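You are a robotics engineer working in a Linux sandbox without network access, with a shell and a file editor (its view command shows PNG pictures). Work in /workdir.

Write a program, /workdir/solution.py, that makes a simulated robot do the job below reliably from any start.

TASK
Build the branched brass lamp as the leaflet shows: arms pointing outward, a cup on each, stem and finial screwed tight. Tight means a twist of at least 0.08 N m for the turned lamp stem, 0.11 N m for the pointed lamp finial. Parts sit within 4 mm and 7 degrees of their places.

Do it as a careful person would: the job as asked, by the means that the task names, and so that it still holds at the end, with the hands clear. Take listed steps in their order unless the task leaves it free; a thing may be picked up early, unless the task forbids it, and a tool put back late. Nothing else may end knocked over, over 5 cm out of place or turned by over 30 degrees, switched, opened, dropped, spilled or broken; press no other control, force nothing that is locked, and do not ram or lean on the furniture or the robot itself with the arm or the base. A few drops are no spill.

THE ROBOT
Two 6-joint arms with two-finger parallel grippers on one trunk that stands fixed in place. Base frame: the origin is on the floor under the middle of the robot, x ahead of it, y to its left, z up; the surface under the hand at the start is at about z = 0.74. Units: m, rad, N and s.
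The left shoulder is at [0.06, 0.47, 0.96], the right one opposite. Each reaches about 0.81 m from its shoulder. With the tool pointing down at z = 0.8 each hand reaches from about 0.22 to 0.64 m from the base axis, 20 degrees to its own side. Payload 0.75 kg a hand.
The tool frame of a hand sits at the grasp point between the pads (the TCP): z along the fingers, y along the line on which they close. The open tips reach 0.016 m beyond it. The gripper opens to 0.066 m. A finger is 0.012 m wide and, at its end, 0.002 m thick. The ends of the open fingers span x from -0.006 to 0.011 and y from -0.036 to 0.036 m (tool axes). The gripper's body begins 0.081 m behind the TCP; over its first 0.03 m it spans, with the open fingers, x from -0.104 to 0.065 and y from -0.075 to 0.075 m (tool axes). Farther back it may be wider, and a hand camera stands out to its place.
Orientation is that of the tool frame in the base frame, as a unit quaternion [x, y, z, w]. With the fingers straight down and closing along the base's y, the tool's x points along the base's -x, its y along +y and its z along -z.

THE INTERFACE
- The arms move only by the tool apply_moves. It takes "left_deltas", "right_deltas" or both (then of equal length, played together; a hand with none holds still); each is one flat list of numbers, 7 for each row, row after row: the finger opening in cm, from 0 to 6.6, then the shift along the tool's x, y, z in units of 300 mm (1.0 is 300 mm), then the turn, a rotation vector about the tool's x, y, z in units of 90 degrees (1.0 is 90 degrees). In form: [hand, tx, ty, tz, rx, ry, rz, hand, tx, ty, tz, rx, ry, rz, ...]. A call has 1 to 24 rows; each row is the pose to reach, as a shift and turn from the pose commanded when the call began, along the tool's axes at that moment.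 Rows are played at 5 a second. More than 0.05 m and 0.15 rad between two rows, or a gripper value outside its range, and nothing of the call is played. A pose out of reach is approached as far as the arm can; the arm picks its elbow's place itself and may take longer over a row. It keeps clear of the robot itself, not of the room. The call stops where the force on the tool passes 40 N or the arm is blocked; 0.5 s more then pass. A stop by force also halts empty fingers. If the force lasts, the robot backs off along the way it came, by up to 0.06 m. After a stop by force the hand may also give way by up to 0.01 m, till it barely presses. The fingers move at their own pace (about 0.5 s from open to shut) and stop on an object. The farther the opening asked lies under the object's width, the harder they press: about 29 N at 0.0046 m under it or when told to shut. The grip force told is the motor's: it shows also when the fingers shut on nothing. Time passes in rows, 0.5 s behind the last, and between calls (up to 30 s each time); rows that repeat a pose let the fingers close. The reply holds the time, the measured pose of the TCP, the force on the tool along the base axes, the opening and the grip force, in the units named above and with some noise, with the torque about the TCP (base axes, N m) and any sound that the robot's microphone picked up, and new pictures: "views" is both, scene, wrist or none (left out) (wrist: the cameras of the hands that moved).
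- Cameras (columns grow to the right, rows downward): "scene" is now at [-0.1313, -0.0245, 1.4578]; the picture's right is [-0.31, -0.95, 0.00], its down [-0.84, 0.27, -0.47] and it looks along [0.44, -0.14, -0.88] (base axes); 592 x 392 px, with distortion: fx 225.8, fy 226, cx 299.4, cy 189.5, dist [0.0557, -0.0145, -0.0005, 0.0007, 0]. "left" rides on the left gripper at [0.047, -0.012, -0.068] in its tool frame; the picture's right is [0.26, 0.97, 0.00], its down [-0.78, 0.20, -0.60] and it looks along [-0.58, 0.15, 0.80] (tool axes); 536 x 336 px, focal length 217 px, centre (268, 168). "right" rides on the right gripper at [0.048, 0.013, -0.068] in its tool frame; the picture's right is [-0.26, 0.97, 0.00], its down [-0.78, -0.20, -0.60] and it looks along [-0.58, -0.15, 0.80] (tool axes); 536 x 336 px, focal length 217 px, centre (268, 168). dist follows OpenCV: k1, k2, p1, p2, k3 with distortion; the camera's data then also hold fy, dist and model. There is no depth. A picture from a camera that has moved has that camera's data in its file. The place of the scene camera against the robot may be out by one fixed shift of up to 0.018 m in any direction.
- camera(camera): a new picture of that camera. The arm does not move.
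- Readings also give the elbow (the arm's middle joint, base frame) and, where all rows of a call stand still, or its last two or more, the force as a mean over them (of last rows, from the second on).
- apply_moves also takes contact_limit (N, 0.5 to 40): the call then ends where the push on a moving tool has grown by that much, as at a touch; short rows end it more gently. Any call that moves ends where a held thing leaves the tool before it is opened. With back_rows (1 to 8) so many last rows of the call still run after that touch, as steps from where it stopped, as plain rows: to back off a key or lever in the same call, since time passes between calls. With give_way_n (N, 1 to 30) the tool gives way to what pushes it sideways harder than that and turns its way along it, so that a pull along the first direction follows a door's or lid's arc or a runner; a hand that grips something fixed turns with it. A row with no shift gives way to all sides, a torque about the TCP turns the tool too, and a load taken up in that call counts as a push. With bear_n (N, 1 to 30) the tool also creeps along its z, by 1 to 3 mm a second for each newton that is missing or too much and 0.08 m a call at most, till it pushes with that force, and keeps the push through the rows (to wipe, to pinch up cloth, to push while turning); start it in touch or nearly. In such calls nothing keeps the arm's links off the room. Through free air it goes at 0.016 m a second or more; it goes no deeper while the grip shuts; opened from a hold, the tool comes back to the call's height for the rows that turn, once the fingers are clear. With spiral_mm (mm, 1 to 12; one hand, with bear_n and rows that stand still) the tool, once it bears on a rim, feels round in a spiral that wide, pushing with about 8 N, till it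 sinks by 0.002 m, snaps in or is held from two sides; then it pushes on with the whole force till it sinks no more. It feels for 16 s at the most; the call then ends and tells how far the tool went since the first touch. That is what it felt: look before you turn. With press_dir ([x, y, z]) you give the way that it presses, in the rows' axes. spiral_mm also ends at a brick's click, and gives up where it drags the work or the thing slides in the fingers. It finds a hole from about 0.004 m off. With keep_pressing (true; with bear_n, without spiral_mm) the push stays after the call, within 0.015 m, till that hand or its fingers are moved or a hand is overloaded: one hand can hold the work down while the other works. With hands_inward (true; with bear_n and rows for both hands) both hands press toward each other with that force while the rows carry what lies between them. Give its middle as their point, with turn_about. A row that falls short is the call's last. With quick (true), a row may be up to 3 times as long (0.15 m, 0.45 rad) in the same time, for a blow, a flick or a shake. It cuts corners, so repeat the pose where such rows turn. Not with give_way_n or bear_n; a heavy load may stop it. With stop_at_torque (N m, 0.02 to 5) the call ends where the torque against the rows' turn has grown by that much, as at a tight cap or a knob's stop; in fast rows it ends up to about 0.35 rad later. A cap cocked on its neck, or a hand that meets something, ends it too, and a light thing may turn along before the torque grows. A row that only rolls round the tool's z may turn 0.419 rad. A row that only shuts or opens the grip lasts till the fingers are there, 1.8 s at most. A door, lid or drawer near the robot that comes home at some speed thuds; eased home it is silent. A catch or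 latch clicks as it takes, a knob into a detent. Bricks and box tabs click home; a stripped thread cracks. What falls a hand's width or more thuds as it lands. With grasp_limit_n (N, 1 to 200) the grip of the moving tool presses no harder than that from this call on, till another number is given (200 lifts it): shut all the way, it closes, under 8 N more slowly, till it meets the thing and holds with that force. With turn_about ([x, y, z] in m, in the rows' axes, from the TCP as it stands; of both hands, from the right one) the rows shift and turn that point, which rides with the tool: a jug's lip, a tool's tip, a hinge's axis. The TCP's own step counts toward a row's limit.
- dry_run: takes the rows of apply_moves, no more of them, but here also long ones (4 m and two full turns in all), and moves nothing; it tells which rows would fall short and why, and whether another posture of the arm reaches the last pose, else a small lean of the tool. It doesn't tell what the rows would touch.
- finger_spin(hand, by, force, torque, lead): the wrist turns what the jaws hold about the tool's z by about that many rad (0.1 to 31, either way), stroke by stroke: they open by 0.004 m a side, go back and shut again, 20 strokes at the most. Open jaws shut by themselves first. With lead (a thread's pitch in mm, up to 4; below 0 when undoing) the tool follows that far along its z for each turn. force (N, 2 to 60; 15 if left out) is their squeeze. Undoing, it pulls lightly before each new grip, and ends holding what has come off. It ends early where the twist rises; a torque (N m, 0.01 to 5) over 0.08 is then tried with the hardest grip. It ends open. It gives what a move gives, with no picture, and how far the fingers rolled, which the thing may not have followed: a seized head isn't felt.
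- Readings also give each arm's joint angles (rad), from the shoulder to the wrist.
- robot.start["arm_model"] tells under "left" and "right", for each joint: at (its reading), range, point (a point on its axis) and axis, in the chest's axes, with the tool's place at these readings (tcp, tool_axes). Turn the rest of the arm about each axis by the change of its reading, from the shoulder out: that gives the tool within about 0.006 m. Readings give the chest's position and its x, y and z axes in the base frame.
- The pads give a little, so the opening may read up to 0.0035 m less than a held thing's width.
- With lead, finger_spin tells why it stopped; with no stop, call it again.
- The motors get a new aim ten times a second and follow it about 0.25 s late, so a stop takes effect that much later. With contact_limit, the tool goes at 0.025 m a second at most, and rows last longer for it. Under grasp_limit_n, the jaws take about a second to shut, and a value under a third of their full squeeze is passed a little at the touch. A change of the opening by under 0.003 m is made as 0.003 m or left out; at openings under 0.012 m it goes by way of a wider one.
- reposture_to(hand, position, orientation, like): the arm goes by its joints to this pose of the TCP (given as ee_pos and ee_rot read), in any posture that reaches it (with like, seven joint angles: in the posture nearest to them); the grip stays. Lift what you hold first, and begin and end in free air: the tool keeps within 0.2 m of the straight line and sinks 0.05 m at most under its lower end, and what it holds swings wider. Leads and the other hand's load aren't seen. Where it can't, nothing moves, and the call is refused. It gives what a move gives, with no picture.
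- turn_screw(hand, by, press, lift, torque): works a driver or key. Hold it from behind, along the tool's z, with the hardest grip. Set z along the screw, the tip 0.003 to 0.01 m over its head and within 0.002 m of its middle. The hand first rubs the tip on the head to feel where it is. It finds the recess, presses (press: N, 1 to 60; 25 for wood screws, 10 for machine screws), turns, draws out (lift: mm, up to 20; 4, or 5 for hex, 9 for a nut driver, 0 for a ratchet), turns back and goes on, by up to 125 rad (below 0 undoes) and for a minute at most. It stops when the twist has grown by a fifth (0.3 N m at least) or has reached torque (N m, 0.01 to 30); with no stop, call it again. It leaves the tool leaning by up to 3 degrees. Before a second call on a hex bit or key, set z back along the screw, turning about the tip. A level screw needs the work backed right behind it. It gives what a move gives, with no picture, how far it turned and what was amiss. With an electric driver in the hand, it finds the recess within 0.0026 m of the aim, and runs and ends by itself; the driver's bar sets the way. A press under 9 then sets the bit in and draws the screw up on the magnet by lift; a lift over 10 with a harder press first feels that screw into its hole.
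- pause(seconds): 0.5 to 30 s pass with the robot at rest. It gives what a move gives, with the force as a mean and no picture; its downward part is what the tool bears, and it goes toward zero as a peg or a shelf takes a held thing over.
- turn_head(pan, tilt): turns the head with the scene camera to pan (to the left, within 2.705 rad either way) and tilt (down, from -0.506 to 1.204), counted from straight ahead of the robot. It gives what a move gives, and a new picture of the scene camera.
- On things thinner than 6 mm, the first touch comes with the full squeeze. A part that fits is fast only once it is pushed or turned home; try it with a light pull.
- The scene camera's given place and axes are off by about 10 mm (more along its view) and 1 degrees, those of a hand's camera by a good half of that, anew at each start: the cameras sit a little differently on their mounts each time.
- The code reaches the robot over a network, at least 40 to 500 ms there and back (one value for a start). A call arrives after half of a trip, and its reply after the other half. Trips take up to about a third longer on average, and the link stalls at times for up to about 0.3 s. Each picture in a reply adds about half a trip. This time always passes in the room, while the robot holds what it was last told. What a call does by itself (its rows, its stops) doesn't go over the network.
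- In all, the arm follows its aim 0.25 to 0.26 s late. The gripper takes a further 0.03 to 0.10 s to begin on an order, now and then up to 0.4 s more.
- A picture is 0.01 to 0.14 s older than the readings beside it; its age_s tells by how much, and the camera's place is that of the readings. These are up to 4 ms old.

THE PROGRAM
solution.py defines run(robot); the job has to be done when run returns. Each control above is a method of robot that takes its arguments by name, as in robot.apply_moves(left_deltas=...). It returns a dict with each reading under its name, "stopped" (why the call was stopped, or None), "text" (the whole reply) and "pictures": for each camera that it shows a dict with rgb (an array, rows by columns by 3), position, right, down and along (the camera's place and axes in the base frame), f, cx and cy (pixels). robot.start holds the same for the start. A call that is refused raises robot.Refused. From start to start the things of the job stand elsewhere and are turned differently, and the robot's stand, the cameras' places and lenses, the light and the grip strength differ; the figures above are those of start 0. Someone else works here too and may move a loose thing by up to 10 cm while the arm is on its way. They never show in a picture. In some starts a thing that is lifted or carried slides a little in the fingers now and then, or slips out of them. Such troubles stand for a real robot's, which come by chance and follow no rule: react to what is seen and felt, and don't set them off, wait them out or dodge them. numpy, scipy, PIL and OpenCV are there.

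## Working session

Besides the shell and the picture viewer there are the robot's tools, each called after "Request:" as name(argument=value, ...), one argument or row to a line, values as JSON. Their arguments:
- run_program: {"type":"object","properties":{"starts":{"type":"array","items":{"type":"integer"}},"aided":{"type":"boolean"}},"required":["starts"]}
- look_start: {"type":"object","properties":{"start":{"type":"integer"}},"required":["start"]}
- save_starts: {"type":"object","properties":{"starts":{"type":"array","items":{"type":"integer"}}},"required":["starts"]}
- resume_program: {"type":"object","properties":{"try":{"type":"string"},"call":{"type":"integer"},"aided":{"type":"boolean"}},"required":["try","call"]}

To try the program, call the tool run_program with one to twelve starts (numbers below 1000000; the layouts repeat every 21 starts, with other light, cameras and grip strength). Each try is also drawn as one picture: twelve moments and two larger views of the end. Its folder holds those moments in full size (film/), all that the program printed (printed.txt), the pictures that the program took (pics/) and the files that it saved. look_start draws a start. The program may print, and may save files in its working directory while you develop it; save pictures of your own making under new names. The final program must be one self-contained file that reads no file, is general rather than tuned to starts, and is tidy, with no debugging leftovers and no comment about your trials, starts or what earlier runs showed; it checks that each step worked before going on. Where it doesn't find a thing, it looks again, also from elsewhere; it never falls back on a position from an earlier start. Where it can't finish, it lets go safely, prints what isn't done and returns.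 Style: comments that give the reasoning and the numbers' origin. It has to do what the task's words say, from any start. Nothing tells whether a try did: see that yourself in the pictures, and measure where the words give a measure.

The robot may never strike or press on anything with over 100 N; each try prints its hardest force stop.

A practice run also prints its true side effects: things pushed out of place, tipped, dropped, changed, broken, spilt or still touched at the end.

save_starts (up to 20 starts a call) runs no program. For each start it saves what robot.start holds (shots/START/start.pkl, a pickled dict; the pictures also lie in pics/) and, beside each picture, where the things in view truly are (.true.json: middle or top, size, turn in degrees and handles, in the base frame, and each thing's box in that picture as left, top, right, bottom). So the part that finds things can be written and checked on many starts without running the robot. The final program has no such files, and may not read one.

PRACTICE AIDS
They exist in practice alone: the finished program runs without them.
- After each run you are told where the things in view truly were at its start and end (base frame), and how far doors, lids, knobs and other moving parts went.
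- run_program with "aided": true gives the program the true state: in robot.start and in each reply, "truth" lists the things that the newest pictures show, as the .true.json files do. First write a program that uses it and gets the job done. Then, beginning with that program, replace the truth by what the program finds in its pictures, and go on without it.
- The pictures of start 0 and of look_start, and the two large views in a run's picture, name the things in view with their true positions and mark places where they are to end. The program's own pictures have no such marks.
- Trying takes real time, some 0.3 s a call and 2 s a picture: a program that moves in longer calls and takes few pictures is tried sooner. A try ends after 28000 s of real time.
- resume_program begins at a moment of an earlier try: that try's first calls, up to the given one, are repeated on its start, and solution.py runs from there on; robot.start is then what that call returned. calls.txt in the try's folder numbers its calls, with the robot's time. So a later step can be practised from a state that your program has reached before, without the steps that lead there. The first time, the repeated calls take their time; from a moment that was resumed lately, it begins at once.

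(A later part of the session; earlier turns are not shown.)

View /workdir/view/a.png

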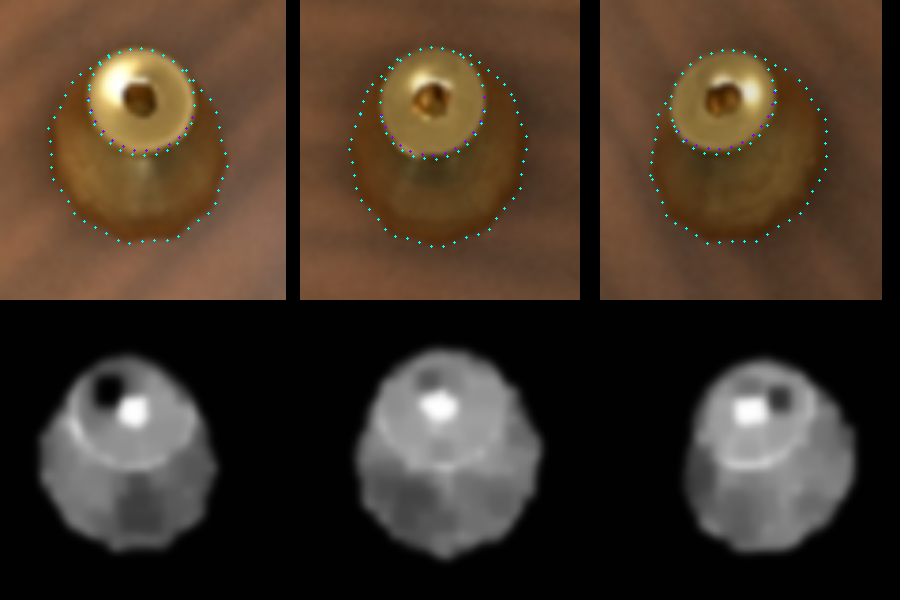

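```bash
cd /workdir/dev; wc -l p*.py; cat p7_job.py
```

```text
   138 p1_geom.py
   199 p2_arm.py
   167 p3_shape.py
   475 p4_see.py
    84 p5_room.py
   142 p6_part.py
   693 p7_job.py
  1898 total


# ----------------------------------------------------------------------------
# The job
# ----------------------------------------------------------------------------

# Upright hands reach 0.58 m from their shoulders, so only near the robot's middle can both work on the lamp.
# With a socket toward the left shoulder, no arm hangs over the robot's platform or needs a roll that the wrist lacks.
SITE = upright([0.282, 0.012, TABLE], 130 * DEG)
PLATFORM_EDGE, PLATFORM_TOP = 0.19, 0.83
PARK = {"left": hand_pose([0.32, 0.38, 1.02], -20 * DEG), "right": hand_pose([0.32, -0.38, 1.02], 20 * DEG)}
PAYLOAD = 6.5  # N, a little under a hand's 0.75 kg
THREAD_PITCH = 1.25 * MM
ROWS = np.arange(-0.45, 0.4, 0.2)  # where the table is searched; each look takes in 0.2 m to all sides
LIFT = 28 * MM  # clears the longest peg of the trays


def yaw_of(T):
    return bearing(T[:3, 0])


def off(T, goal):
    """How far a thing on the table stands from its goal, and by how much it is turned."""
    return np.hypot(*(T - goal)[:2, 3]), abs(wrap(yaw_of(T) - yaw_of(goal)))


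class Job:
    def __init__(self, robot):
        self.link = Link(robot)
        self.left, self.right = self.arms = Arm(self.link, "left"), Arm(self.link, "right")
        standing_or_lying = (0, 0, 0), (0, 90, 0)
        self.foot = Part("foot", FOOT, FOOT_GRIPS)
        self.stem = Part("stem", STEM, STEM_GRIPS, STEM_WAISTS, self.foot, pose(UP * HUB_TOP), 11, 7.5, standing_or_lying, tight=0.08)
        self.dish = Part("dish", DISH, DISH_GRIPS, [], self.stem, pose(UP * SHOULDER_HEIGHT), 33, 29.5, [(0, 0, 0)])
        # The finial's thread begins 8 mm over its seat, so it can sink no farther than that.
        self.finial = Part("finial", FINIAL, FINIAL_GRIPS, FINIAL_WAISTS, self.stem, pose(UP * (SHOULDER_HEIGHT + DISH_HEIGHT)),
                           11, 9.8, standing_or_lying, tight=0.11)
        # The socket that a leaning hand reaches best is filled last, so that it is free for setting a fallen arm upright.
        # An arm stands on tenon and bar, pitched by 16 degrees, or lies on its side; let go askew, it tips onto its side.
        rests = (0, 16, 0), (90, 0, 0), (-90, 0, 0), (150, 0, 0), (-150, 0, 0)
        self.branches = [Part(f"arm {k + 1}", ARM, ARM_GRIPS, ARM_WAISTS, self.foot, upright(SOCKET_RADIUS * heading(a) + UP * HUB_TOP, a),
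                              19, 15.5, rests) for k, a in enumerate(np.array([120, 0, 240]) * DEG)]
        self.cups = [Part(f"cup {k + 1}", CUP, CUP_GRIPS, CUP_WAISTS, branch, pose(PIN), 10, 6.5, [(0, 0, 0), (0, 63, 0), (0, 90, 0)])
                     for k, branch in enumerate(self.branches)]
        self.parts = [self.stem, *self.branches, *self.cups, self.dish, self.finial]  # in the leaflet's order
        self.arm_tray, self.stem_tray = Part("arm tray", ARM_TRAY, tray_grips(98)), Part("stem tray", STEM_TRAY, tray_grips(-83))
        self.trays = {self.stem_tray: self.right, self.arm_tray: self.left}  # each lies on the side of this hand
        for part, tray, place, yaw in (  # where the kit's trays hold their parts (mm)
                *[(part, self.arm_tray, (4, y, 27), 0) for part, y in zip(self.branches, (55, 0, -55))],
                *[(part, self.arm_tray, (-60, y, 5), 0) for part, y in zip(self.cups, (62, 0, -62))],
                (self.stem, self.stem_tray, (58, 40, 5), 0), (self.finial, self.stem_tray, (58, -40, 5), 0),
                (self.dish, self.stem_tray, (-42, 0, 5), np.pi)):
            part.slot = tray, upright(np.array(place) * MM, yaw)
        self.scene = Scene(self.arms, [*self.trays, self.foot, *self.parts])
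        self.leaflet, self.homes, self.done = 0.6, {}, []

    # -- getting about --------------------------------------------------------

    def held_by(self, arm):
        return next((thing for thing in self.scene.things if thing.parent is arm), None)

    def cloud(self, *but):
        """Besides the things there are the robot's platform and the leaflet, which leans back by about 25 degrees."""
        y, s = np.reshape(np.meshgrid(np.arange(-0.7, 0.5, 0.015), np.arange(0, 0.2, 0.015)), (2, -1))
        return np.concatenate([np.c_[PLATFORM_EDGE - s, y, PLATFORM_TOP + 0 * s], np.c_[PLATFORM_EDGE + 0 * s, y, PLATFORM_TOP - s],
                               np.c_[self.leaflet + 0.55 * s, y, TABLE + 1.4 * s],
                               *[carry(thing.pose, thing.shape.cloud) for thing in self.scene.known() if thing not in but]])

    def room(self, arm):
        held = self.held_by(arm)
        return Room(self.cloud(held), arm.width, held)

    def travel(self, arm, goal):
        arm.move(*best_route(arm, goal, self.room(arm)))

    def rise(self, arm, height):
        arm.move(drawn_in(arm, raised(arm.pose, height)), step=12 * MM)

    def park(self, arm):
        if np.linalg.norm(arm.pose[:3, 3] - PARK[arm.side][:3, 3]) > 0.03:
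            self.travel(arm, PARK[arm.side])

    def take_turn(self, arm):
        """One hand works at a time: near the other one, the robot leaves out moves."""
        self.park(self.left if arm is self.right else self.right)

    def nearest_arm(self, place):
        return min(self.arms, key=lambda arm: np.linalg.norm(SHOULDER[arm.side] - place))

    # -- looking --------------------------------------------------------------

    def lamp(self):
        """The parts that stand fast enough to serve as landmarks."""
        return [self.foot] + [part for part in self.done if part.shape in (STEM, ARM)]

    def look(self, arm, *things):
        """Takes a picture, and gives those of the things that it shows where they were expected."""
        picture = self.scene.picture(arm)
        return [thing for thing in things if self.scene.check(arm, picture, thing)]

    def sees(self, arm, thing):
        """Whether a new picture shows the thing, at most a little moved. What it rests on is looked at first."""
        picture = self.scene.picture(arm)
        if thing.rides_on(self.foot):
            for doubt in (0, 6):
                self.scene.loosen(self.foot, spread(doubt, 0, 0, doubt))
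                if [other for other in self.lamp() if other is not thing and self.scene.check(arm, picture, other)]:
                    break
        elif thing.parent:
            self.scene.check(arm, picture, thing.parent)
        leeway = spread(3, 1.5, 3, 3) if thing in self.parts else standing(3, 3)
        return self.scene.check(arm, picture, thing, (0 * leeway, leeway))

    def view(self, arm, target, distance, yaw):
        """Looks along yaw, with the target in the middle of the picture's half that the fingers leave free."""
        room = self.room(arm)
        for distance in distance + np.arange(0, 0.16, 0.03):
            for aside, lean in [(aside * DEG, lean * DEG) for aside in (0, 20, -20) for lean in (10, 20, 30, 40)] + [(0, 40 * DEG)]:
                T = hand_pose([0, 0, 0], yaw + aside + SENSE[arm.side] * 15 * DEG, lean)  # the cameras squint outward by 15 degrees
                T[:3, 3] = target - carry(T @ arm.mount, distance * unit(np.array([0, -0.33, 1])))
                if arm.reaches(T):
                    break
            if room.at(drawn_in(arm, T)) > 22 * MM:
                break
        self.travel(arm, drawn_in(arm, T))

    def hunt(self, arm, picture, thing, near):
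        """Seeks the foot or a tray within 0.22 m. Trays lie within 48 degrees of straight; the foot is the same every 120."""
        xs, ys = (c + np.arange(-0.22, 0.221, 10 * MM) for c in near[:2])
        yaws = np.arange(-48, 49, 8) * DEG
        if thing is self.foot:
            yaws = yaw_of(thing.pose if thing.known else SITE) + np.arange(-60, 60, 15) * DEG
        poses = np.tile([upright(UP * TABLE, yaw) for yaw in yaws], (len(xs) * len(ys), 1, 1, 1))
        poses[:, :, :2, 3] = np.reshape(np.meshgrid(xs, ys), (2, -1)).T[:, None]
        return self.scene.hunt(arm, picture, thing, poses.reshape(-1, 4, 4))

    def find(self, arm, thing, near=None):
        """Looks for the foot or a tray from one side after another."""
        near = thing.place if near is None else near
        outward = bearing(near - SHOULDER[arm.side])
        for yaw, more in ((outward / 3, 0), (outward, 0.03), (0, 0.1), (outward + 0.7, 0), (outward - 0.7, 0), (outward, 0.12)):
            self.view(arm, np.r_[near[:2], TABLE], 0.24 + thing.shape.radius + more, yaw)
            picture = self.scene.picture(arm)
            if thing.known and self.scene.check(arm, picture, thing) or self.hunt(arm, picture, thing, near):
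                return
        raise Trouble(f"the {thing.name} can't be found")

    def lose(self, part):
        """Notes that the part isn't where it was thought to be; nor then is what it carried."""
        for each in [each for each in reversed(self.parts) if each.known and (each is part or each.rides_on(part))]:
            each.last = each.pose
            each.parent, each.local, each.misses = None, None, 0
            if each in self.done:
                self.done.remove(each)

    def search(self, part):
        """Looks for a lost part round where it was last known, then all over the table, nearest places first."""
        near = np.r_[part.last[:2, 3], TABLE]
        places = [np.array([x, y, TABLE]) for x, ys in ((0.22, (-0.2, 0, 0.2)), (0.36, ROWS), (0.52, ROWS)) for y in ys]
        for middle in [near, *sorted(places, key=lambda place: np.linalg.norm(place - near))] * 2:
            try:
                arm, found = self.sightings(part, middle)
                spot = np.r_[carry(found[0][1], part.shape.middle)[:2], TABLE]
                if 0.4 < found[0][0] < 0.75 and np.linalg.norm(spot - middle) > 40 * MM:
                    found = self.sightings(part, spot)[1][:2] + found[:1]  # at the pictures' edge its place shows, but not how it lies
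                if any(merit > 0.45 and self.confirm(arm, part, T) for merit, T in found[:3]):
                    return
            except Trouble as trouble:
                self.lose(part)
                self.recover(trouble)
        raise Impasse(f"the {part.name} can't be found")

    def outlooks(self, arm, place, apart):
        """Three directions in which to look at a place. Close to the platform they run along its edge or toward it."""
        yaw = bearing(place - SHOULDER[arm.side])
        if place[0] < PLATFORM_EDGE + PLATFORM_TOP - place[2] - 15 * MM:
            yaw, apart = np.sign(place[1] if abs(place[1]) > 0.18 else yaw) * 115 * DEG, 0.55
        return yaw - apart, yaw + apart, yaw

    def sightings(self, part, middle):
        """The hand that looked at this spot from three sides, and the part's likeliest poses with their merits, best first."""
        arm = self.nearest_arm(middle)
        self.take_turn(arm)
        views = [self.take_stock(arm, middle, yaw) for yaw in sorted(self.outlooks(arm, middle, 0.8))]
        # It may as well have stayed put, or have fallen onto its seat or back into its place in the tray.
        guesses = [part.last, part.slot[0].pose @ part.slot[1]]
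        guesses += [part.goal, raised(part.goal, 0.7 * part.caught)] if part.base.known else []
        guesses += strewn_poses(views, part.shape, middle, self.leaflet, 10)  # the leaflet shows brass too
        return arm, sorted((judged(views, part.shape, T) for T in guesses), key=lambda found: -found[0])

    def take_stock(self, arm, middle, yaw):
        """A view of the middle, with the known things near there checked."""
        self.view(arm, middle, 0.25, yaw)
        picture = self.scene.picture(arm)
        for thing in self.scene.known():
            apart = np.linalg.norm((thing.place - middle)[:2])
            if apart < 0.2 and not self.scene.check(arm, picture, thing) and thing not in self.parts and apart < 0.12:
                self.hunt(arm, picture, thing, thing.place)
        return View(picture, arm.pose @ arm.mount, self.scene.around(arm))

    def confirm(self, arm, part, T):
        """Whether closer pictures from two sides show the part at T, resting on something."""
        middle = carry(T, part.shape.middle)
        if any(other.shape is part.shape and np.linalg.norm(carry(other.pose, other.shape.middle) - middle) < 8 * MM
               for other in self.scene.known()):
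            return False
        under = next((tray for tray in self.trays if (abs(carry(inverse(tray.pose), middle)) < tray.shape.high)[:2].all()), None)
        if part.base.known and np.linalg.norm((T - part.goal)[:2, 3]) < 8 * MM:
            under = part.base
        self.scene.put(part, under, T, spread(3, 3, 5, 5))
        seen = 0
        for yaw in self.outlooks(arm, middle, 0.6):
            self.view(arm, middle, 0.17, yaw)
            seen += self.sees(arm, part)
            points = carry(part.pose, part.shape.cloud)
            afloat = min(abs(points[:, 2].min() - TABLE), cKDTree(self.cloud(part)).query(points)[0].min())
            if seen >= 2 and afloat < 5 * MM:
                return True
        part.parent = part.local = None
        return False

    def survey(self, tray):
        """The fingers show how the camera sits, and the foot, seen from three sides, shows the arm's errors.
        The hand's tray lies about 0.22 m beside the foot."""
        arm = self.trays[tray]
        self.take_turn(arm)
        self.park(arm)
        self.scene.picture(arm, calibrate=True)
        self.find(arm, self.foot, None if self.foot.known else np.array([0.48, -0.1, TABLE]))
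        outward = bearing(self.foot.place - SHOULDER[arm.side])
        for yaw, distance in ((outward - SENSE[arm.side] * 0.7, 0.27), (outward, 0.23)):
            self.view(arm, self.foot.place + 30 * MM * UP, distance, yaw)
            if not self.look(arm, self.foot):
                self.find(arm, self.foot)
        self.find(arm, tray, self.foot.place + [0.02, -SENSE[arm.side] * 0.22, 0])
        packed = [part for part in self.parts if part.slot[0] is tray]
        for part in packed:
            self.scene.put(part, tray, tray.pose @ part.slot[1], spread(2, 0.5, 1, 2))
        self.view(arm, tray.place, 0.27, SENSE[arm.side] * 30 * DEG)
        if len(self.look(arm, tray, *packed)) < 2:
            raise Trouble(f"the {tray.name} doesn't look the same from nearer")
        self.homes[tray] = tray.pose
        self.leaflet = 20 * MM + max(carry(home, each.shape.cloud)[:, 0].max() for each, home in self.homes.items())
        return True

    # -- planning -------------------------------------------------------------

    def takings(self, part, T, ways):
        """Those of the ways (cost, arm, grip) by which the part can be taken at T: (cost, arm, grip, the hand on the part)."""
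        cloud, found = self.cloud(part), []
        if part in self.parts:
            cloud = np.r_[cloud, carry(T, part.shape.cloud)]
        for cost, arm, grip in ways:
            # As a last resort the tapering fingers may brush a loose neighbour aside.
< truncated lines 264-405 >
... turned_by = off(self.foot.pose, SITE)
        if distance < (20 if built else 9) * MM and turned_by < (40 if built else 15) * DEG:
            return True
        if built:
            self.foot.grips = LAMP_GRIPS if self.stem in self.done else []
        if not self.slide(self.foot, SITE) and not built:
            raise Trouble("no hand can take the foot")
        return built and off(self.foot.pose, SITE)[0] == distance

    def in_reach(self, tray_pose, margin):
        """Whether the left hand could lift the arms out with the tray at this pose, and `margin` farther off."""
        away = pose(unit((tray_pose[:3, 3] - SHOULDER["left"]) * [1, 1, 0]) * margin)
        return all(self.left.reaches(raised(away @ tray_pose @ part.slot[1] @ part.grips[0].hand, LIFT + 17 * MM))
                   for part in self.branches)

    def fetch_tray(self):
        """An arm goes best into its socket from an upright hand. Where that doesn't reach, the tray is drawn nearer."""
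        if self.in_reach(self.arm_tray.pose, 0):
            return True
        x, y = self.arm_tray.place[:2]
        goals = (upright([max(min(x, 0.47), x - 0.25 * by), y + by, TABLE], 3 * DEG) for by in np.arange(0.02, 0.35, 0.01))
        goal = next((T for T in goals if self.in_reach(T, 12 * MM)), None)
        if goal is None or not self.slide(self.arm_tray, goal):
            raise Trouble("the arms can't be brought within reach")

    def draw_nearer(self, tray):
        """Brings a tray 60 mm toward a place beside the lamp that its hand reaches well."""
        way = np.array([0.41, -SENSE[self.trays[tray].side] * 0.3, TABLE]) - tray.place
        return np.linalg.norm(way) > 30 * MM and self.slide(tray, pose(unit(way) * 60 * MM) @ tray.pose)

    def return_tray(self, tray):
        """Puts a tray back; it stops 12 mm to the outside and beyond, to keep clear of the lamp's foot."""
        home = self.homes[tray]
        distance, turned_by = off(tray.pose, home)
        if distance < 32 * MM and turned_by < 18 * DEG:
            return True
        if not self.slide(tray, pose([np.clip(0.505 - home[0, 3], 0, 0.012), -SENSE[self.trays[tray].side] * 0.012, 0]) @ home):
            raise Trouble(f"no hand can put the {tray.name} back")

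    # -- putting parts together -----------------------------------------------

    def pick(self, part):
        """Takes the part up, unless its tray has to come nearer first."""
        plan = self.plan(part, self.takings(part, part.pose, self.ways(part)))
        if not plan:
            if part.parent in self.trays and self.draw_nearer(part.parent):
                return
            self.lose(part)
            raise Trouble(f"no hand can take the {part.name} as it lies")
        arm, grip, hand = plan[1:4]
        try:
            self.grasp(arm, part, grip, hand)
        except Trouble:
            self.lose(part)  # the fingers may have moved it, or it lies otherwise than it seemed to
            raise
        # The pads centre the part between them, and square one that has flat sides.
        local, under, start = inverse(arm.pose) @ part.pose, part.parent, arm.pose[2, 3]
        if grip.flat is not None:
            closing = local[1, :3] * np.sign(local[1, :3] @ grip.flat)
            local = local @ pose(grip.anchor, turn(np.cross(grip.flat, closing))) @ pose(-grip.anchor)
        local[1, 3] -= carry(local, grip.anchor)[1]
        self.scene.put(part, arm, arm.pose @ local, spread(0, 0, 0, 0))
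        self.scene.loosen(part, part.play(1.5, 3, 0.25, 2.5 if grip.flat is None else 0.4) * (1 if grip.seats else 4))
        arm.move(raised(arm.pose, LIFT), step=5 * MM)
        if arm.pose[2, 3] < start + 0.4 * LIFT:
            arm.relax()
            self.scene.put(part, under, part.pose, spread(2, 2, 3, 3))
            part.misses = 0
            raise Trouble(f"the {part.name} doesn't come up")
        self.look_at_held(part)

    def look_at_held(self, part, *others):
        """A held part may slide at any time, so its pose in the hand is found afresh in each picture.
        Gives those of the others that the picture shows too."""
        arm = part.parent
        picture = self.scene.picture(arm)
        if arm.width < 2 * MM:
            raise Trouble(f"the {part.name} has slipped out of the fingers")
        skew = 0.3 if part.grip.flat is None else 0.05
        leeways = part.play(0.5, 1.5, 0.03, skew), part.play(4, 9, 0.3, 5 * skew), part.play(9, 22, 0.6, 11 * skew)
        if not self.scene.check(arm, picture, part, leeways):
            self.scene.loosen(part, leeways[1])
            part.misses += 1
            raise Trouble(f"the {part.name} isn't seen in the hand")
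        return [thing for thing in others if self.scene.check(arm, picture, thing)]

    def deliver(self, part):
        """Brings the held part where its grip allows, lets go and looks where it has come to rest."""
        arm = part.parent
        self.take_turn(arm)
        plan = self.plan(part, [(0, arm, part.grip, inverse(part.local))])
        if not plan:
            raise Trouble(f"there is no place for the {part.name} as it is held")
        end, seat = plan[4:]
        if seat is None:
            self.travel(arm, drawn_in(arm, raised(end @ inverse(part.local), 25 * MM)))
            arm.settle(raised(end @ inverse(part.local), 1 * MM), within=3 * MM, tries=2)
            self.scene.put(part, None, part.pose, spread(3, 2, 4, 4))
        else:
            part.target = seat
            self.insert(part, inverse(part.goal) @ end)
            # Let go, a part that has no thread drops the rest of the way.
            self.scene.put(part, part.base, part.pose if part.tight else raised(part.pose, -part.astray[2]), spread(1.5, 3, 2, 3))
        part.target, part.misses = part.seat, 0
        self.let_go(arm, part.grip.opening)
        self.expect(arm, part)

    def insert(self, part, spin):
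        """Lines the held part up over its seat, turned by `spin`, and lowers it."""
        def over(height):
            return raised(part.goal @ spin, height) @ inverse(part.local)

        # The held part hides its seat, so the lamp is first looked at from beside, if it can be on the camera's side.
        arm, high = part.parent, over(part.entry + 30 * MM)
        aside, room = high[:3, 1] * SENSE[arm.side] * (part.shape.radius + 20 * MM), self.room(arm)
        stands = [drawn_in(arm, pose(shift) @ high) for shift in (aside, -aside, UP * 20 * MM)]
        self.travel(arm, next((T for T in stands if room.at(T) > 8 * MM), stands[-1]))
        if self.foot not in self.look_at_held(part, *self.lamp()):
            self.find(arm, self.foot)
            if off(self.foot.pose, SITE)[0] > 20 * MM:
                raise Trouble("the lamp has been moved")
        self.travel(arm, drawn_in(arm, over(part.entry + 15 * MM)))
        self.look_at_held(part, *self.lamp())
        for k in range(7):
            # Should the pictures be a little wrong, later tries aim at points round the middle.
            aim = 0.8 * MM * heading((k + part.misses) * 135 * DEG) * (k > 1)
            for _ in range(3):
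                arm.settle(pose(aim) @ over(part.entry + 3 * MM), rise=9 * MM, within=0.7 * MM, tries=3)
                self.look_at_held(part, *self.lamp())
                if np.hypot(*(part.astray - aim)[:2]) < 0.9 * MM and part.askew < 1.8 * DEG:
                    break
            if self.lower(part, part.caught, 1.7 * MM, aim):
                self.lower(part, 2.5 * MM, 4 * MM, 0)
                return
            arm.move(raised(arm.pose, 8 * MM), step=3 * MM)
        part.misses += 1
        raise Trouble(f"the {part.name} doesn't go onto its seat")

    def lower(self, part, height, step, aim):
        """Lowers the held part to a height over its seat, and tells whether it got there. Friction alone reads up to 4 N
        and holds the hand back by up to 4 mm; more of either, or a part that swings in the fingers, means that it is blocked."""
        arm, meant, askew = part.parent, part.astray[2], part.askew
        free = np.clip(arm.push, 0, 4)
        while part.astray[2] > height:
            arm.creep(np.r_[0.7 * (aim - part.astray)[:2], -step])
            self.look_at_held(part, *self.lamp())
            meant = min(meant - step, part.astray[2])
            if arm.push > free + 6 or part.astray[2] > meant + 6 * MM or part.askew > askew + 3 * DEG:
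                break
        return part.astray[2] <= height

    def screw(self, part):
        """Turns the part in strokes of nearly a whole turn, each from a fresh, centred grip."""
        def wound_back():
            T = hand_pose(carry(part.pose, grip.hand[:3, 3]), 0)
            return T @ pose(axes=turn_z(-2.8 - SENSE[arm.side] * arm.joints_for(T)[5]))

        grip = part.grips[0]
        arm = self.right if self.right.reaches(raised(part.pose @ grip.hand, 15 * MM), bend=0.3) else self.left
        self.take_turn(arm)
        self.travel(arm, drawn_in(arm, raised(wound_back(), 30 * MM)))
        stiff, first = False, part.astray[2]
        for stroke in range(16):
            self.close_on(arm, part, grip, wound_back)
            start = arm.reading[5]
            # A quick stroke overruns its stop and rolls the part toward the pads' edge, so tightening takes a new grip.
            tight = stiff and self.tighten(arm, part)
            stiff = not stiff and arm.roll(5.3, 0.225, THREAD_PITCH, stop_at_torque=0.1)
            turned_by = abs(arm.reading[5] - start)
            arm.grip(OPEN)
            arm.roll(-turned_by, 0.4)
            self.scene.loosen(part, spread(0.3, 1, 0.5, 0))
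            self.scene.loosen(self.foot, spread(1.5, 0, 0, 5 if stiff or tight else 1))
            self.expect(arm, part)
            if tight and part.seated():
                return self.rise(arm, 45 * MM)
            if tight or stroke == 3 and part.astray[2] > max(first - 1.5 * MM, 3 * MM):
                break
        part.misses += 1
        raise Trouble(f"the {part.name} stays {part.astray[2] / MM:.1f} mm over its seat, {'tight' if tight else 'loose'}")

    def tighten(self, arm, part):
        """Turns slowly, and tells whether the twist beyond the wrist's friction passed the task's figure by 0.07 N m.
        From about 0.3 N m the pads slip or the foot turns along, which keeps the thread from being overdone."""
        if not arm.roll(0.6, 0.04, stop_at_torque=part.tight + 0.07):
            return False
        # After a stop the wrist springs back, which may undo a little, so the last turn ends without one.
        for _ in range(7):
            arm.roll(0.05, 0.03)
            if arm.twist > part.tight + 0.2:
                break
        return True

    def mount(self, part):
        """Does what comes next for this part, as things now stand. Tells whether it is fitted."""
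        if part.base in self.parts and part.base not in self.done:
            self.mount(part.base)
        elif not part.known:
            self.search(part)
        elif part.seated(part.entry + 2 * MM if part.tight else 3 * MM) and not part.misses:
            if part.tight:
                self.screw(part)
            self.done.append(part)
        elif self.place_foot():
            if part.parent not in self.arms:
                self.pick(part)
            if part.parent in self.arms:
                self.deliver(part)
        return part in self.done

    def review(self):
        """Looks the lamp over from both sides. A part counts as fitted if a picture shows it, or what it carries, in its seat."""
        unsure = list(self.done)
        for arm in (self.right, self.left):
            for aside in (0.7, -0.7) if unsure else ():
                self.take_turn(arm)
                self.view(arm, self.foot.place + 0.11 * UP, 0.2, bearing(self.foot.place - SHOULDER[arm.side]) + aside)
                for part in unsure:
                    self.scene.loosen(part, spread(1, 1.5, 1.5, 1.5))
                seen = self.look(arm, self.foot, *self.done)
                fitted = [part for part in self.done if part in seen and part.seated()]
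                unsure = [part for part in unsure if not any(each is part or each.rides_on(part) for each in fitted)]
        for part in unsure:
            self.lose(part)
        return True

    # -- the whole job --------------------------------------------------------

    def recover(self, trouble):
        """After trouble: a hand that has lost its part, or gripped amiss, lets go; then it backs off upward."""
        print("Trouble:", trouble)
        self.scene.unsettle()
        for arm in self.arms:
            part = self.held_by(arm)
            if part:
                part.target = part.seat
                if arm.width > 2 * MM:
                    self.rise(arm, 20 * MM)
                    continue
                self.lose(part)
            if arm.opening < OPEN or self.room(arm).at(arm.pose) < 15 * MM:
                self.let_go(arm, min(OPEN, arm.width + 12 * MM))

    def persist(self, step, *arguments, rounds=16):
        """Repeats a step until it tells that its aim is reached."""
        trouble = None
        for _ in range(rounds):
            try:
                if trouble:
                    self.recover(trouble)
                trouble = None
                if step(*arguments):
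                    return
            except Trouble as new:
                trouble = new
        raise Impasse(trouble or "the work doesn't get on")

    def build(self):
        for tray in self.trays:
            self.persist(self.survey, tray, rounds=4)
        self.persist(self.fetch_tray, rounds=8)
        self.persist(self.place_foot, rounds=8)
        for _ in range(3):
            for part in self.parts:
                if part not in self.done:
                    self.persist(self.mount, part)
            for tray in self.trays:
                self.persist(self.return_tray, tray, rounds=8)
            self.persist(self.review, rounds=3)
            if len(self.done) == len(self.parts):
                return
        raise Impasse("the lamp doesn't look finished")

    def withdraw(self):
        """Lays down what a hand still holds, and parks both hands."""
        for arm in self.arms:
            part = self.held_by(arm)
            if part:
                part.misses = 2
                self.deliver(part)
            self.park(arm)
        return True

    def run(self):
        try:
            self.build()
        except Impasse as impasse:
            print(f"Given up, because {impasse}.")
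        try:
            self.persist(self.withdraw, rounds=4)
        except Impasse as impasse:
            print(f"The hands aren't clear, because {impasse}.")
        missing = [part.name for part in self.parts if part not in self.done]
        print("Not fitted: " + ", ".join(missing) if missing else "The lamp is built.")


def run(robot):
    Job(robot).run()
```

```bash
cd /workdir/dev; cat p2_arm.py
```

```text
# ----------------------------------------------------------------------------
# Moving the arms
# ----------------------------------------------------------------------------

class Trouble(Exception):
    """A step did not go as planned; the text says what was seen or felt."""


class Impasse(Exception):
    """Trying again would not help."""


class Link:
    """Passes calls to the robot and keeps the newest readings."""

    def __init__(self, robot):
        self.robot = robot
        self.note(robot.start)

    def note(self, reply):
        self.reply, self.joints = reply, {side: read_joints(reply, side) for side in SHOULDER}

    def call(self, name, **arguments):
        try:
            reply = getattr(self.robot, name)(**arguments)
        except self.robot.Refused as refusal:
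            raise Trouble(f"{name} was refused: {refusal}")
        if "left_ee_pos" in reply:
            self.note(reply)
        return reply


OPEN = 66 * MM

# A moving joint trails its command by its friction over its stiffness (rad, measured on both arms).
# Commands lead by that much, or a lift would first swing sideways until the shoulder breaks loose.
TRAIL = np.array([2.2, 14.0, 7.5, 3.5, 3.0, 3.0]) * 1e-3
STIFFNESS = np.array([110, 110, 110, 40, 40, 40])  # N m per rad, from the force readings under load


class Arm:
    """One arm. Poses are true ones: the motors' readings plus the offsets that the cameras found."""

    def __init__(self, link, side):
        self.link, self.side = link, side
        self.offset, self.flex = np.zeros(6), np.zeros(6)  # the flex is part of the offset
        self.command = self.last_seen = self.reading  # the robot doesn't tell its command, so it is tracked here
        self.opening = OPEN
        self.load = 0.0  # the weight that the hand is to bear while it drags something heavy
        shot = link.reply["pictures"][side]
        axes = Rotation.from_matrix(np.transpose([shot["right"], shot["down"], shot["along"]])).as_matrix()
        self.mount = inverse(self.pose) @ pose(shot["position"], axes)

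    @property
    def reading(self):
        return self.link.joints[self.side]

    @property
    def pose(self):
        return forward(self.side, self.reading + self.offset)

    @property
    def width(self):
        return self.link.reply[self.side + "_gripper_width"]

    @property
    def push(self):
        """The upward force on the tool, with the joints' friction in it."""
        return self.link.reply[self.side + "_ft_force"][2]

    @property
    def twist(self):
        """The torque against a clockwise turn of an upright hand, with about 0.05 N m of friction in it."""
        return self.link.reply[self.side + "_wrist_torque"][2]

    def sag(self, q):
        return jacobian(self.side, q)[:3].T @ forward(self.side, q)[2, :3] * self.load / STIFFNESS

    def joints_for(self, T):
        q = backward(self.side, T)
        if q is None or (q - self.offset < JOINT_LOW + 0.03).any() or (q - self.offset > JOINT_HIGH - 0.03).any():
            raise Trouble(f"the {self.side} hand can't reach {np.round(T[:3, 3], 3)}")
        return q - self.offset

    def reaches(self, *poses, bend=0.45):
        """Whether all poses are reached with a bent elbow and wrist; stretched, the arm is hard to steer."""
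        try:
            return all(q[2] > bend + 0.2 and q[4] > 0.3 and abs(q[3]) < 2.3 for q in map(self.joints_for, poses))
        except Trouble:
            return False

    def line(self, start, end, step):
        """Joint angles along a straight line; the wrist rolls the way round that its range allows."""
        qa, qb = backward(self.side, start), self.joints_for(end) + self.offset
        roll = SENSE[self.side] * (qb[5] - qa[5])
        roll *= abs(roll) > 1.5
        shift = end[:3, 3] - start[:3, 3]
        swing = turn_of(start[:3, :3].T @ end[:3, :3] @ turn_z(-roll))
        n = int(max(np.linalg.norm(shift) / step, (np.linalg.norm(swing) + abs(roll)) / min(0.11, 8 * step))) + 1
        path = [self.joints_for(pose(start[:3, 3] + shift * f, start[:3, :3] @ turn(swing * f) @ turn_z(roll * f)))
                for f in np.arange(1, n + 1) / n]
        if min(q[4] for q in path) < 0.15 or abs(np.diff(path, axis=0)).max(initial=0) > 1:
            raise Trouble(f"the {self.side} wrist would have to flip")
        return path

    def apply(self, rows, **options):
        deltas = [float(x) for row in rows for x in (self.opening * 100, *row[:3] / 0.3, *row[3:] / (np.pi / 2))]
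        return self.link.call("apply_moves", **{self.side + "_deltas": deltas}, **options)

    def follow(self, path, **options):
        """Plays a path of joint angles, and learns from where the arm ends where its command must lie."""
        start = before = self.reading
        slack, way, commands = np.zeros(6), np.zeros(6), []
        for q in path:
            # A joint is pushed only once its path has gone 2 mrad that way.
            slack = np.clip(slack + q - before, -0.002, 0.002)
            way = np.where(abs(slack) > 0.0019, np.sign(slack), way)
            last, command = commands[-1] if commands else self.command, q + way * TRAIL + (self.sag(q) if self.load else 0)
            # Rows stay under the robot's limits of 0.05 m and 0.15 rad.
            step = untwist(inverse(forward(self.side, last)) @ forward(self.side, command))
            n = int(max(np.linalg.norm(step[:3]) / 0.045, np.linalg.norm(step[3:]) / 0.14, abs(command - last).max() / 0.2)) + 1
            commands += list(np.linspace(last, command, n + 1)[1:])
            before = q
        for first in range(0, len(commands), 24):
            back = inverse(forward(self.side, self.command))
            part = commands[first:first + 24]
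            reply = self.apply([untwist(back @ forward(self.side, q)) for q in part], **options)
            if reply["stopped"]:
                self.command = self.reading
                return reply["stopped"]
            self.command = part[-1]
        if not self.load:
            lead = self.command - self.reading
            moved = (way != 0) & (abs(self.reading - start) + np.ptp(path, axis=0) > 0.008)
            self.command = self.command - 0.8 * (lead - np.where(moved, way * TRAIL, np.clip(lead, -TRAIL, TRAIL)))
        return None

    def move(self, *poses, step=28 * MM):
        """Goes through the poses in straight lines, by `step` a row."""
        path, at = [], self.pose
        for T in poses:
            path += self.line(at, T, step)
            at = T
        stopped = self.follow(path)
        if stopped:
            raise Trouble(f"the {self.side} arm was stopped: {stopped}")

    def settle(self, goal, rise=15 * MM, within=0.8 * MM, tries=4):
        """Comes to rest at the goal. Small corrections drown in stick and slip, so each try
        backs off by `rise` and runs in again, with every joint coming from the same side."""
        q = self.joints_for(goal)
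        away = self.joints_for(raised(goal, rise)) - q
        away[[0, 3, 5]] = 0.008, -0.012, 0.012  # shoulder and forearm come from opposite sides, so their creep cancels
        away[1:3] = np.minimum(away[1:3], -0.012)  # a joint that hardly moved would stick anywhere within its friction
        for _ in range(tries):
            start = forward(self.side, q + away + self.offset)
            stopped = self.follow(self.line(self.pose, start, 15 * MM) + [q + away * f**1.5 for f in (*np.linspace(1, 0, 12), 0)])
            if stopped:
                raise Trouble(f"the {self.side} arm was stopped: {stopped}")
            miss = self.pose[:3, 3] - goal[:3, 3]
            if np.hypot(*miss[:2]) < within and abs(miss[2]) < 2.5 * within:
                break
        return miss

    def creep(self, shift):
        """Goes on slowly from a descent. The joints are pushed that way already, so the command just moves along."""
        step = self.joints_for(pose(shift) @ self.pose) - self.reading
        n = min(int(np.linalg.norm(shift) / (0.6 * MM)) + 2, 22)
        back = inverse(forward(self.side, self.command))
        stopped = self.apply([untwist(back @ forward(self.side, self.command + step * min(k / n, 1))) for k in range(1, n + 2)])["stopped"]
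        self.command = self.reading if stopped else self.command + step

    def relax(self):
        """Takes the command back to where the arm stands, so that it neither pulls nor presses."""
        self.load = 0.0
        for _ in range(2):
            back, commands = inverse(forward(self.side, self.command)), np.linspace(self.command, self.reading, 6)[1:]
            self.command = self.reading
            self.apply([untwist(back @ forward(self.side, q)) for q in commands])

    def grip(self, opening):
        self.opening = opening
        self.apply([np.zeros(6)] * 2)

    def roll(self, by, rate, pitch=0.0, **options):
        """Rolls the wrist alone, by `rate` a row, sinking by `pitch` for each turn. Tells whether it was stopped."""
        n = int(abs(by) / rate) + 1
        rows = [np.array([0, 0, pitch * a / (2 * np.pi), 0, 0, a]) for a in by * np.arange(1, n + 1) / n]
        if self.apply(rows, **options)["stopped"]:
            self.command = self.reading
            return True
        sunk = backward(self.side, forward(self.side, self.command) @ pose(rows[-1][:3]))
        self.command = np.r_[sunk[:5], self.command[5] + SENSE[self.side] * by]
        return False

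    def snap(self):
        """A picture with its readings; the still row lets the arm stop creeping first."""
        return self.apply([np.zeros(6)], views="wrist")["pictures"][self.side]
```

```bash
cd /workdir/dev; sed -n 255,410p p7_job.py
```

```text
            best = best_pose(arm, grip.hand, part.turns(T), Room(cloud, grip.opening), LIFT + 15 * MM, -4 * MM * (part in self.parts))
            if best:
                found.append((cost + best[0] + grip.cost, arm, grip, inverse(T) @ best[1] @ grip.hand))
        return found

    def ways(self, part):
        options = part.grips + [grip for waist in part.waists for grip in pinches(part.pose, *waist)]
        return [(0, arm, grip) for arm in self.arms if self.held_by(arm) in (None, part) for grip in options]

    def endings(self, part, takings, goal, rise):
        """Those of the takings that can bring the part to the goal: (cost, arm, grip, hand, the part's pose there)."""
        cloud, found = self.cloud(*[thing for thing in self.scene.things if thing is part or thing.rides_on(part)]), []
        for cost, arm, grip, hand in takings:
            best = best_pose(arm, hand, part.turns(goal), Room(cloud, grip.opening), rise, 0)
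            if best:
                found.append((cost + best[0], arm, grip, hand, best[1]))
        return found

    def free_seats(self, part):
        """The part's own seat first. An arm can also be set upright in another's socket, and taken from there."""
        return [part.seat] + [other.seat for other in self.branches if part in self.branches and other is not part and not any(
            each.known and np.linalg.norm(each.place - (self.foot.pose @ other.seat)[:3, 3]) < 15 * MM for each in self.branches)]

    def to_seat(self, part, takings):
        """The endings at free seats, each with its seat."""
        takings = [taking for taking in takings if taking[2].seats]
        return [(cost + 40 * (seat is not part.seat), *ending, seat) for seat in self.free_seats(part)
                for cost, *ending in self.endings(part, takings, part.base.pose @ seat, part.entry + 12 * MM)]

    def to_table(self, part, takings):
        """The best ending on the table (seat None), counting what the next grip costs from there.
        Best is a pose from which that leads to a seat; next best one from which it can stand the part up."""
        ways, best = [(0, arm, grip, grip.hand) for arm in self.arms for grip in part.grips], None
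        onward = [ending[:3] for ending in self.to_seat(part, ways)]
        for T in self.resting_poses(part, part.rests[0]):
            ways = [way for way in ways if way[1:3] not in [each[1:] for each in onward] and stance(T @ way[3]) < np.inf]
            onward += [(200, *ending[1:3]) for ending in self.endings(part, ways, T, 25 * MM)]
        for rest in part.rests:
            likely = sorted(takings, key=lambda taking: taking[0] + min(stance(T @ taking[3]) for T in part.turns(pose(axes=rest))))
            firsts = [cheapest(self.endings(part, likely[:12], T, 25 * MM)) for T in self.resting_poses(part, rest)]
            for first in sorted(filter(None, firsts), key=lambda first: first[0]):
                if not best or first[0] + min((way[0] for way in onward), default=0) < best[0]:
                    then = cheapest([*self.takings(part, first[4], onward), [500]])
                    best = cheapest([best, (first[0] + then[0], *first[1:], None)])
        return best

    def plan(self, part, takings):
        """The best of the takings, as an ending with the seat that it leads to. Where none does so at a fair cost, the part
        is laid on the table, so that another grip, or the other hand, can take it on from there."""
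        best = cheapest(self.to_seat(part, takings)) if part.misses < 2 else None
        return best if best and best[0] < 130 else cheapest([best, self.to_table(part, takings)])

    def resting_poses(self, part, rest):
        """The part's poses on free spots of the table, turned by `rest` and then by any yaw."""
        cloud = self.cloud(part)[:, :2]
        spots = [(x, y) for x in (0.29, 0.4) for y in both_ways(0, 0.15, 0.23, 0.32)
                 if np.linalg.norm(cloud - (x, y), axis=1).min() > part.shape.radius + 8 * MM]
        T = pose(np.r_[-rest[:2] @ part.shape.middle, -(part.shape.cloud @ rest[2]).min()], rest)
        return [upright([*spot, TABLE], yaw * DEG) @ T for spot in spots for yaw in ([0] if part.shape.round and rest[2, 2] == 1 else range(0, 360, 30))]

    # -- taking hold ----------------------------------------------------------

    def grasp(self, arm, thing, grip, hand):
        """Closes the fingers on a thing, looking at it from ever closer."""
        self.take_turn(arm)
        self.travel(arm, drawn_in(arm, raised(thing.pose @ hand, 55 * MM)))
        self.scene.loosen(thing, spread(1.5, 0.5, 0.5, 2) if thing in self.parts else standing(1.5, 2))
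        self.expect(arm, thing)
        arm.opening = grip.opening
        self.close_on(arm, thing, grip, lambda: thing.pose @ hand)

    def expect(self, arm, thing):
        """Makes sure that the thing is still there; if not, the hand backs off and it is looked for."""
        if self.sees(arm, thing):
            return
        self.rise(arm, 50 * MM)
        arm.grip(OPEN)
        if thing in self.parts:
            under = thing.parent
            while under in self.parts:
                under = under.parent
            if under:
                self.find(arm, under)
            self.lose(thing)
        else:
            self.find(arm, thing)
        raise Trouble(f"the {thing.name} wasn't where it was expected")

    def close_on(self, arm, thing, grip, aim):
        for _ in range(3):
            arm.settle(aim())
            self.expect(arm, thing)
            miss = abs(untwist(inverse(aim()) @ arm.pose))
            if miss[1] < 1 * MM and miss[:3].max() < 2 * MM and miss[3:].max() < 1.5 * DEG:
                break
        thing.grip = grip
        arm.grip(0)
        # The pads give, so the opening reads up to 3.5 mm less than the width.
        if not max(1.5 * MM, grip.width - 5 * MM) < arm.width < grip.width + 2.5 * MM:
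            raise Trouble(f"the fingers closed to {arm.width / MM:.1f} mm on the {thing.name}")

    def let_go(self, arm, opening):
        arm.grip(opening)
        self.rise(arm, 45 * MM)
        if opening < OPEN:
            arm.grip(OPEN)

    # -- moving the foot and the trays ----------------------------------------

    def slide(self, thing, goal):
        """Takes the foot or a tray along the table, and looks where it has got to. Tells whether a hand could."""
        best = cheapest(self.endings(thing, self.takings(thing, thing.pose, self.ways(thing)), goal, 12 * MM))
        if not best:
            return False
        _, arm, grip, hand, _ = best
        self.grasp(arm, thing, grip, hand)
        hand, route = inverse(thing.pose) @ arm.pose, [goal]
        try:
            if thing is self.foot:
                # It weighs about 10 N, too much for an outstretched arm. It is drawn out from between the trays,
                # then taken along in front of them with most of its weight borne, so that it doesn't lag.
                route.insert(0, upright([goal[0, 3] - 8 * MM, thing.place[1], TABLE], yaw_of(thing.pose)))
                arm.load = PAYLOAD / 2
                arm.move(route[0] @ hand, step=6 * MM)
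                arm.load = PAYLOAD
            arm.move(*[T @ hand for T in route], step=8 * MM)
            arm.move(goal @ hand)  # friction makes the soft arm lag; a second move makes up for most of that
            arm.relax()
        finally:
            arm.load, now = 0, arm.pose @ inverse(hand)
            self.scene.put(thing, None, upright([*now[:2, 3], TABLE], yaw_of(now)), standing(6, 7))
        self.let_go(arm, grip.opening)
        self.find(arm, thing)
        return True

    def place_foot(self):
        """Brings the foot to the site. Once the stem is on it, tightening may have turned it by 15 degrees or so."""
        built = self.stem.parent is self.foot
        if not built and off(self.foot.pose, SITE)[1] > FOOT.period / 2:
            turned_by = wrap(yaw_of(self.foot.pose) - yaw_of(SITE), FOOT.period)
            self.scene.put(self.foot, None, upright(self.foot.place, yaw_of(SITE) + turned_by), standing(3, 3))
        distance, turned_by = off(self.foot.pose, SITE)
        if distance < (20 if built else 9) * MM and turned_by < (40 if built else 15) * DEG:
            return True
        if built:
            self.foot.grips = LAMP_GRIPS if self.stem in self.done else []
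        if not self.slide(self.foot, SITE) and not built:
            raise Trouble("no hand can take the foot")
        return built and off(self.foot.pose, SITE)[0] == distance

    def in_reach(self, tray_pose, margin):
        """Whether the left hand could lift the arms out with the tray at this pose, and `margin` farther off."""
        away = pose(unit((tray_pose[:3, 3] - SHOULDER["left"]) * [1, 1, 0]) * margin)
        return all(self.left.reaches(raised(away @ tray_pose @ part.slot[1] @ part.grips[0].hand, LIFT + 17 * MM))
                   for part in self.branches)
```

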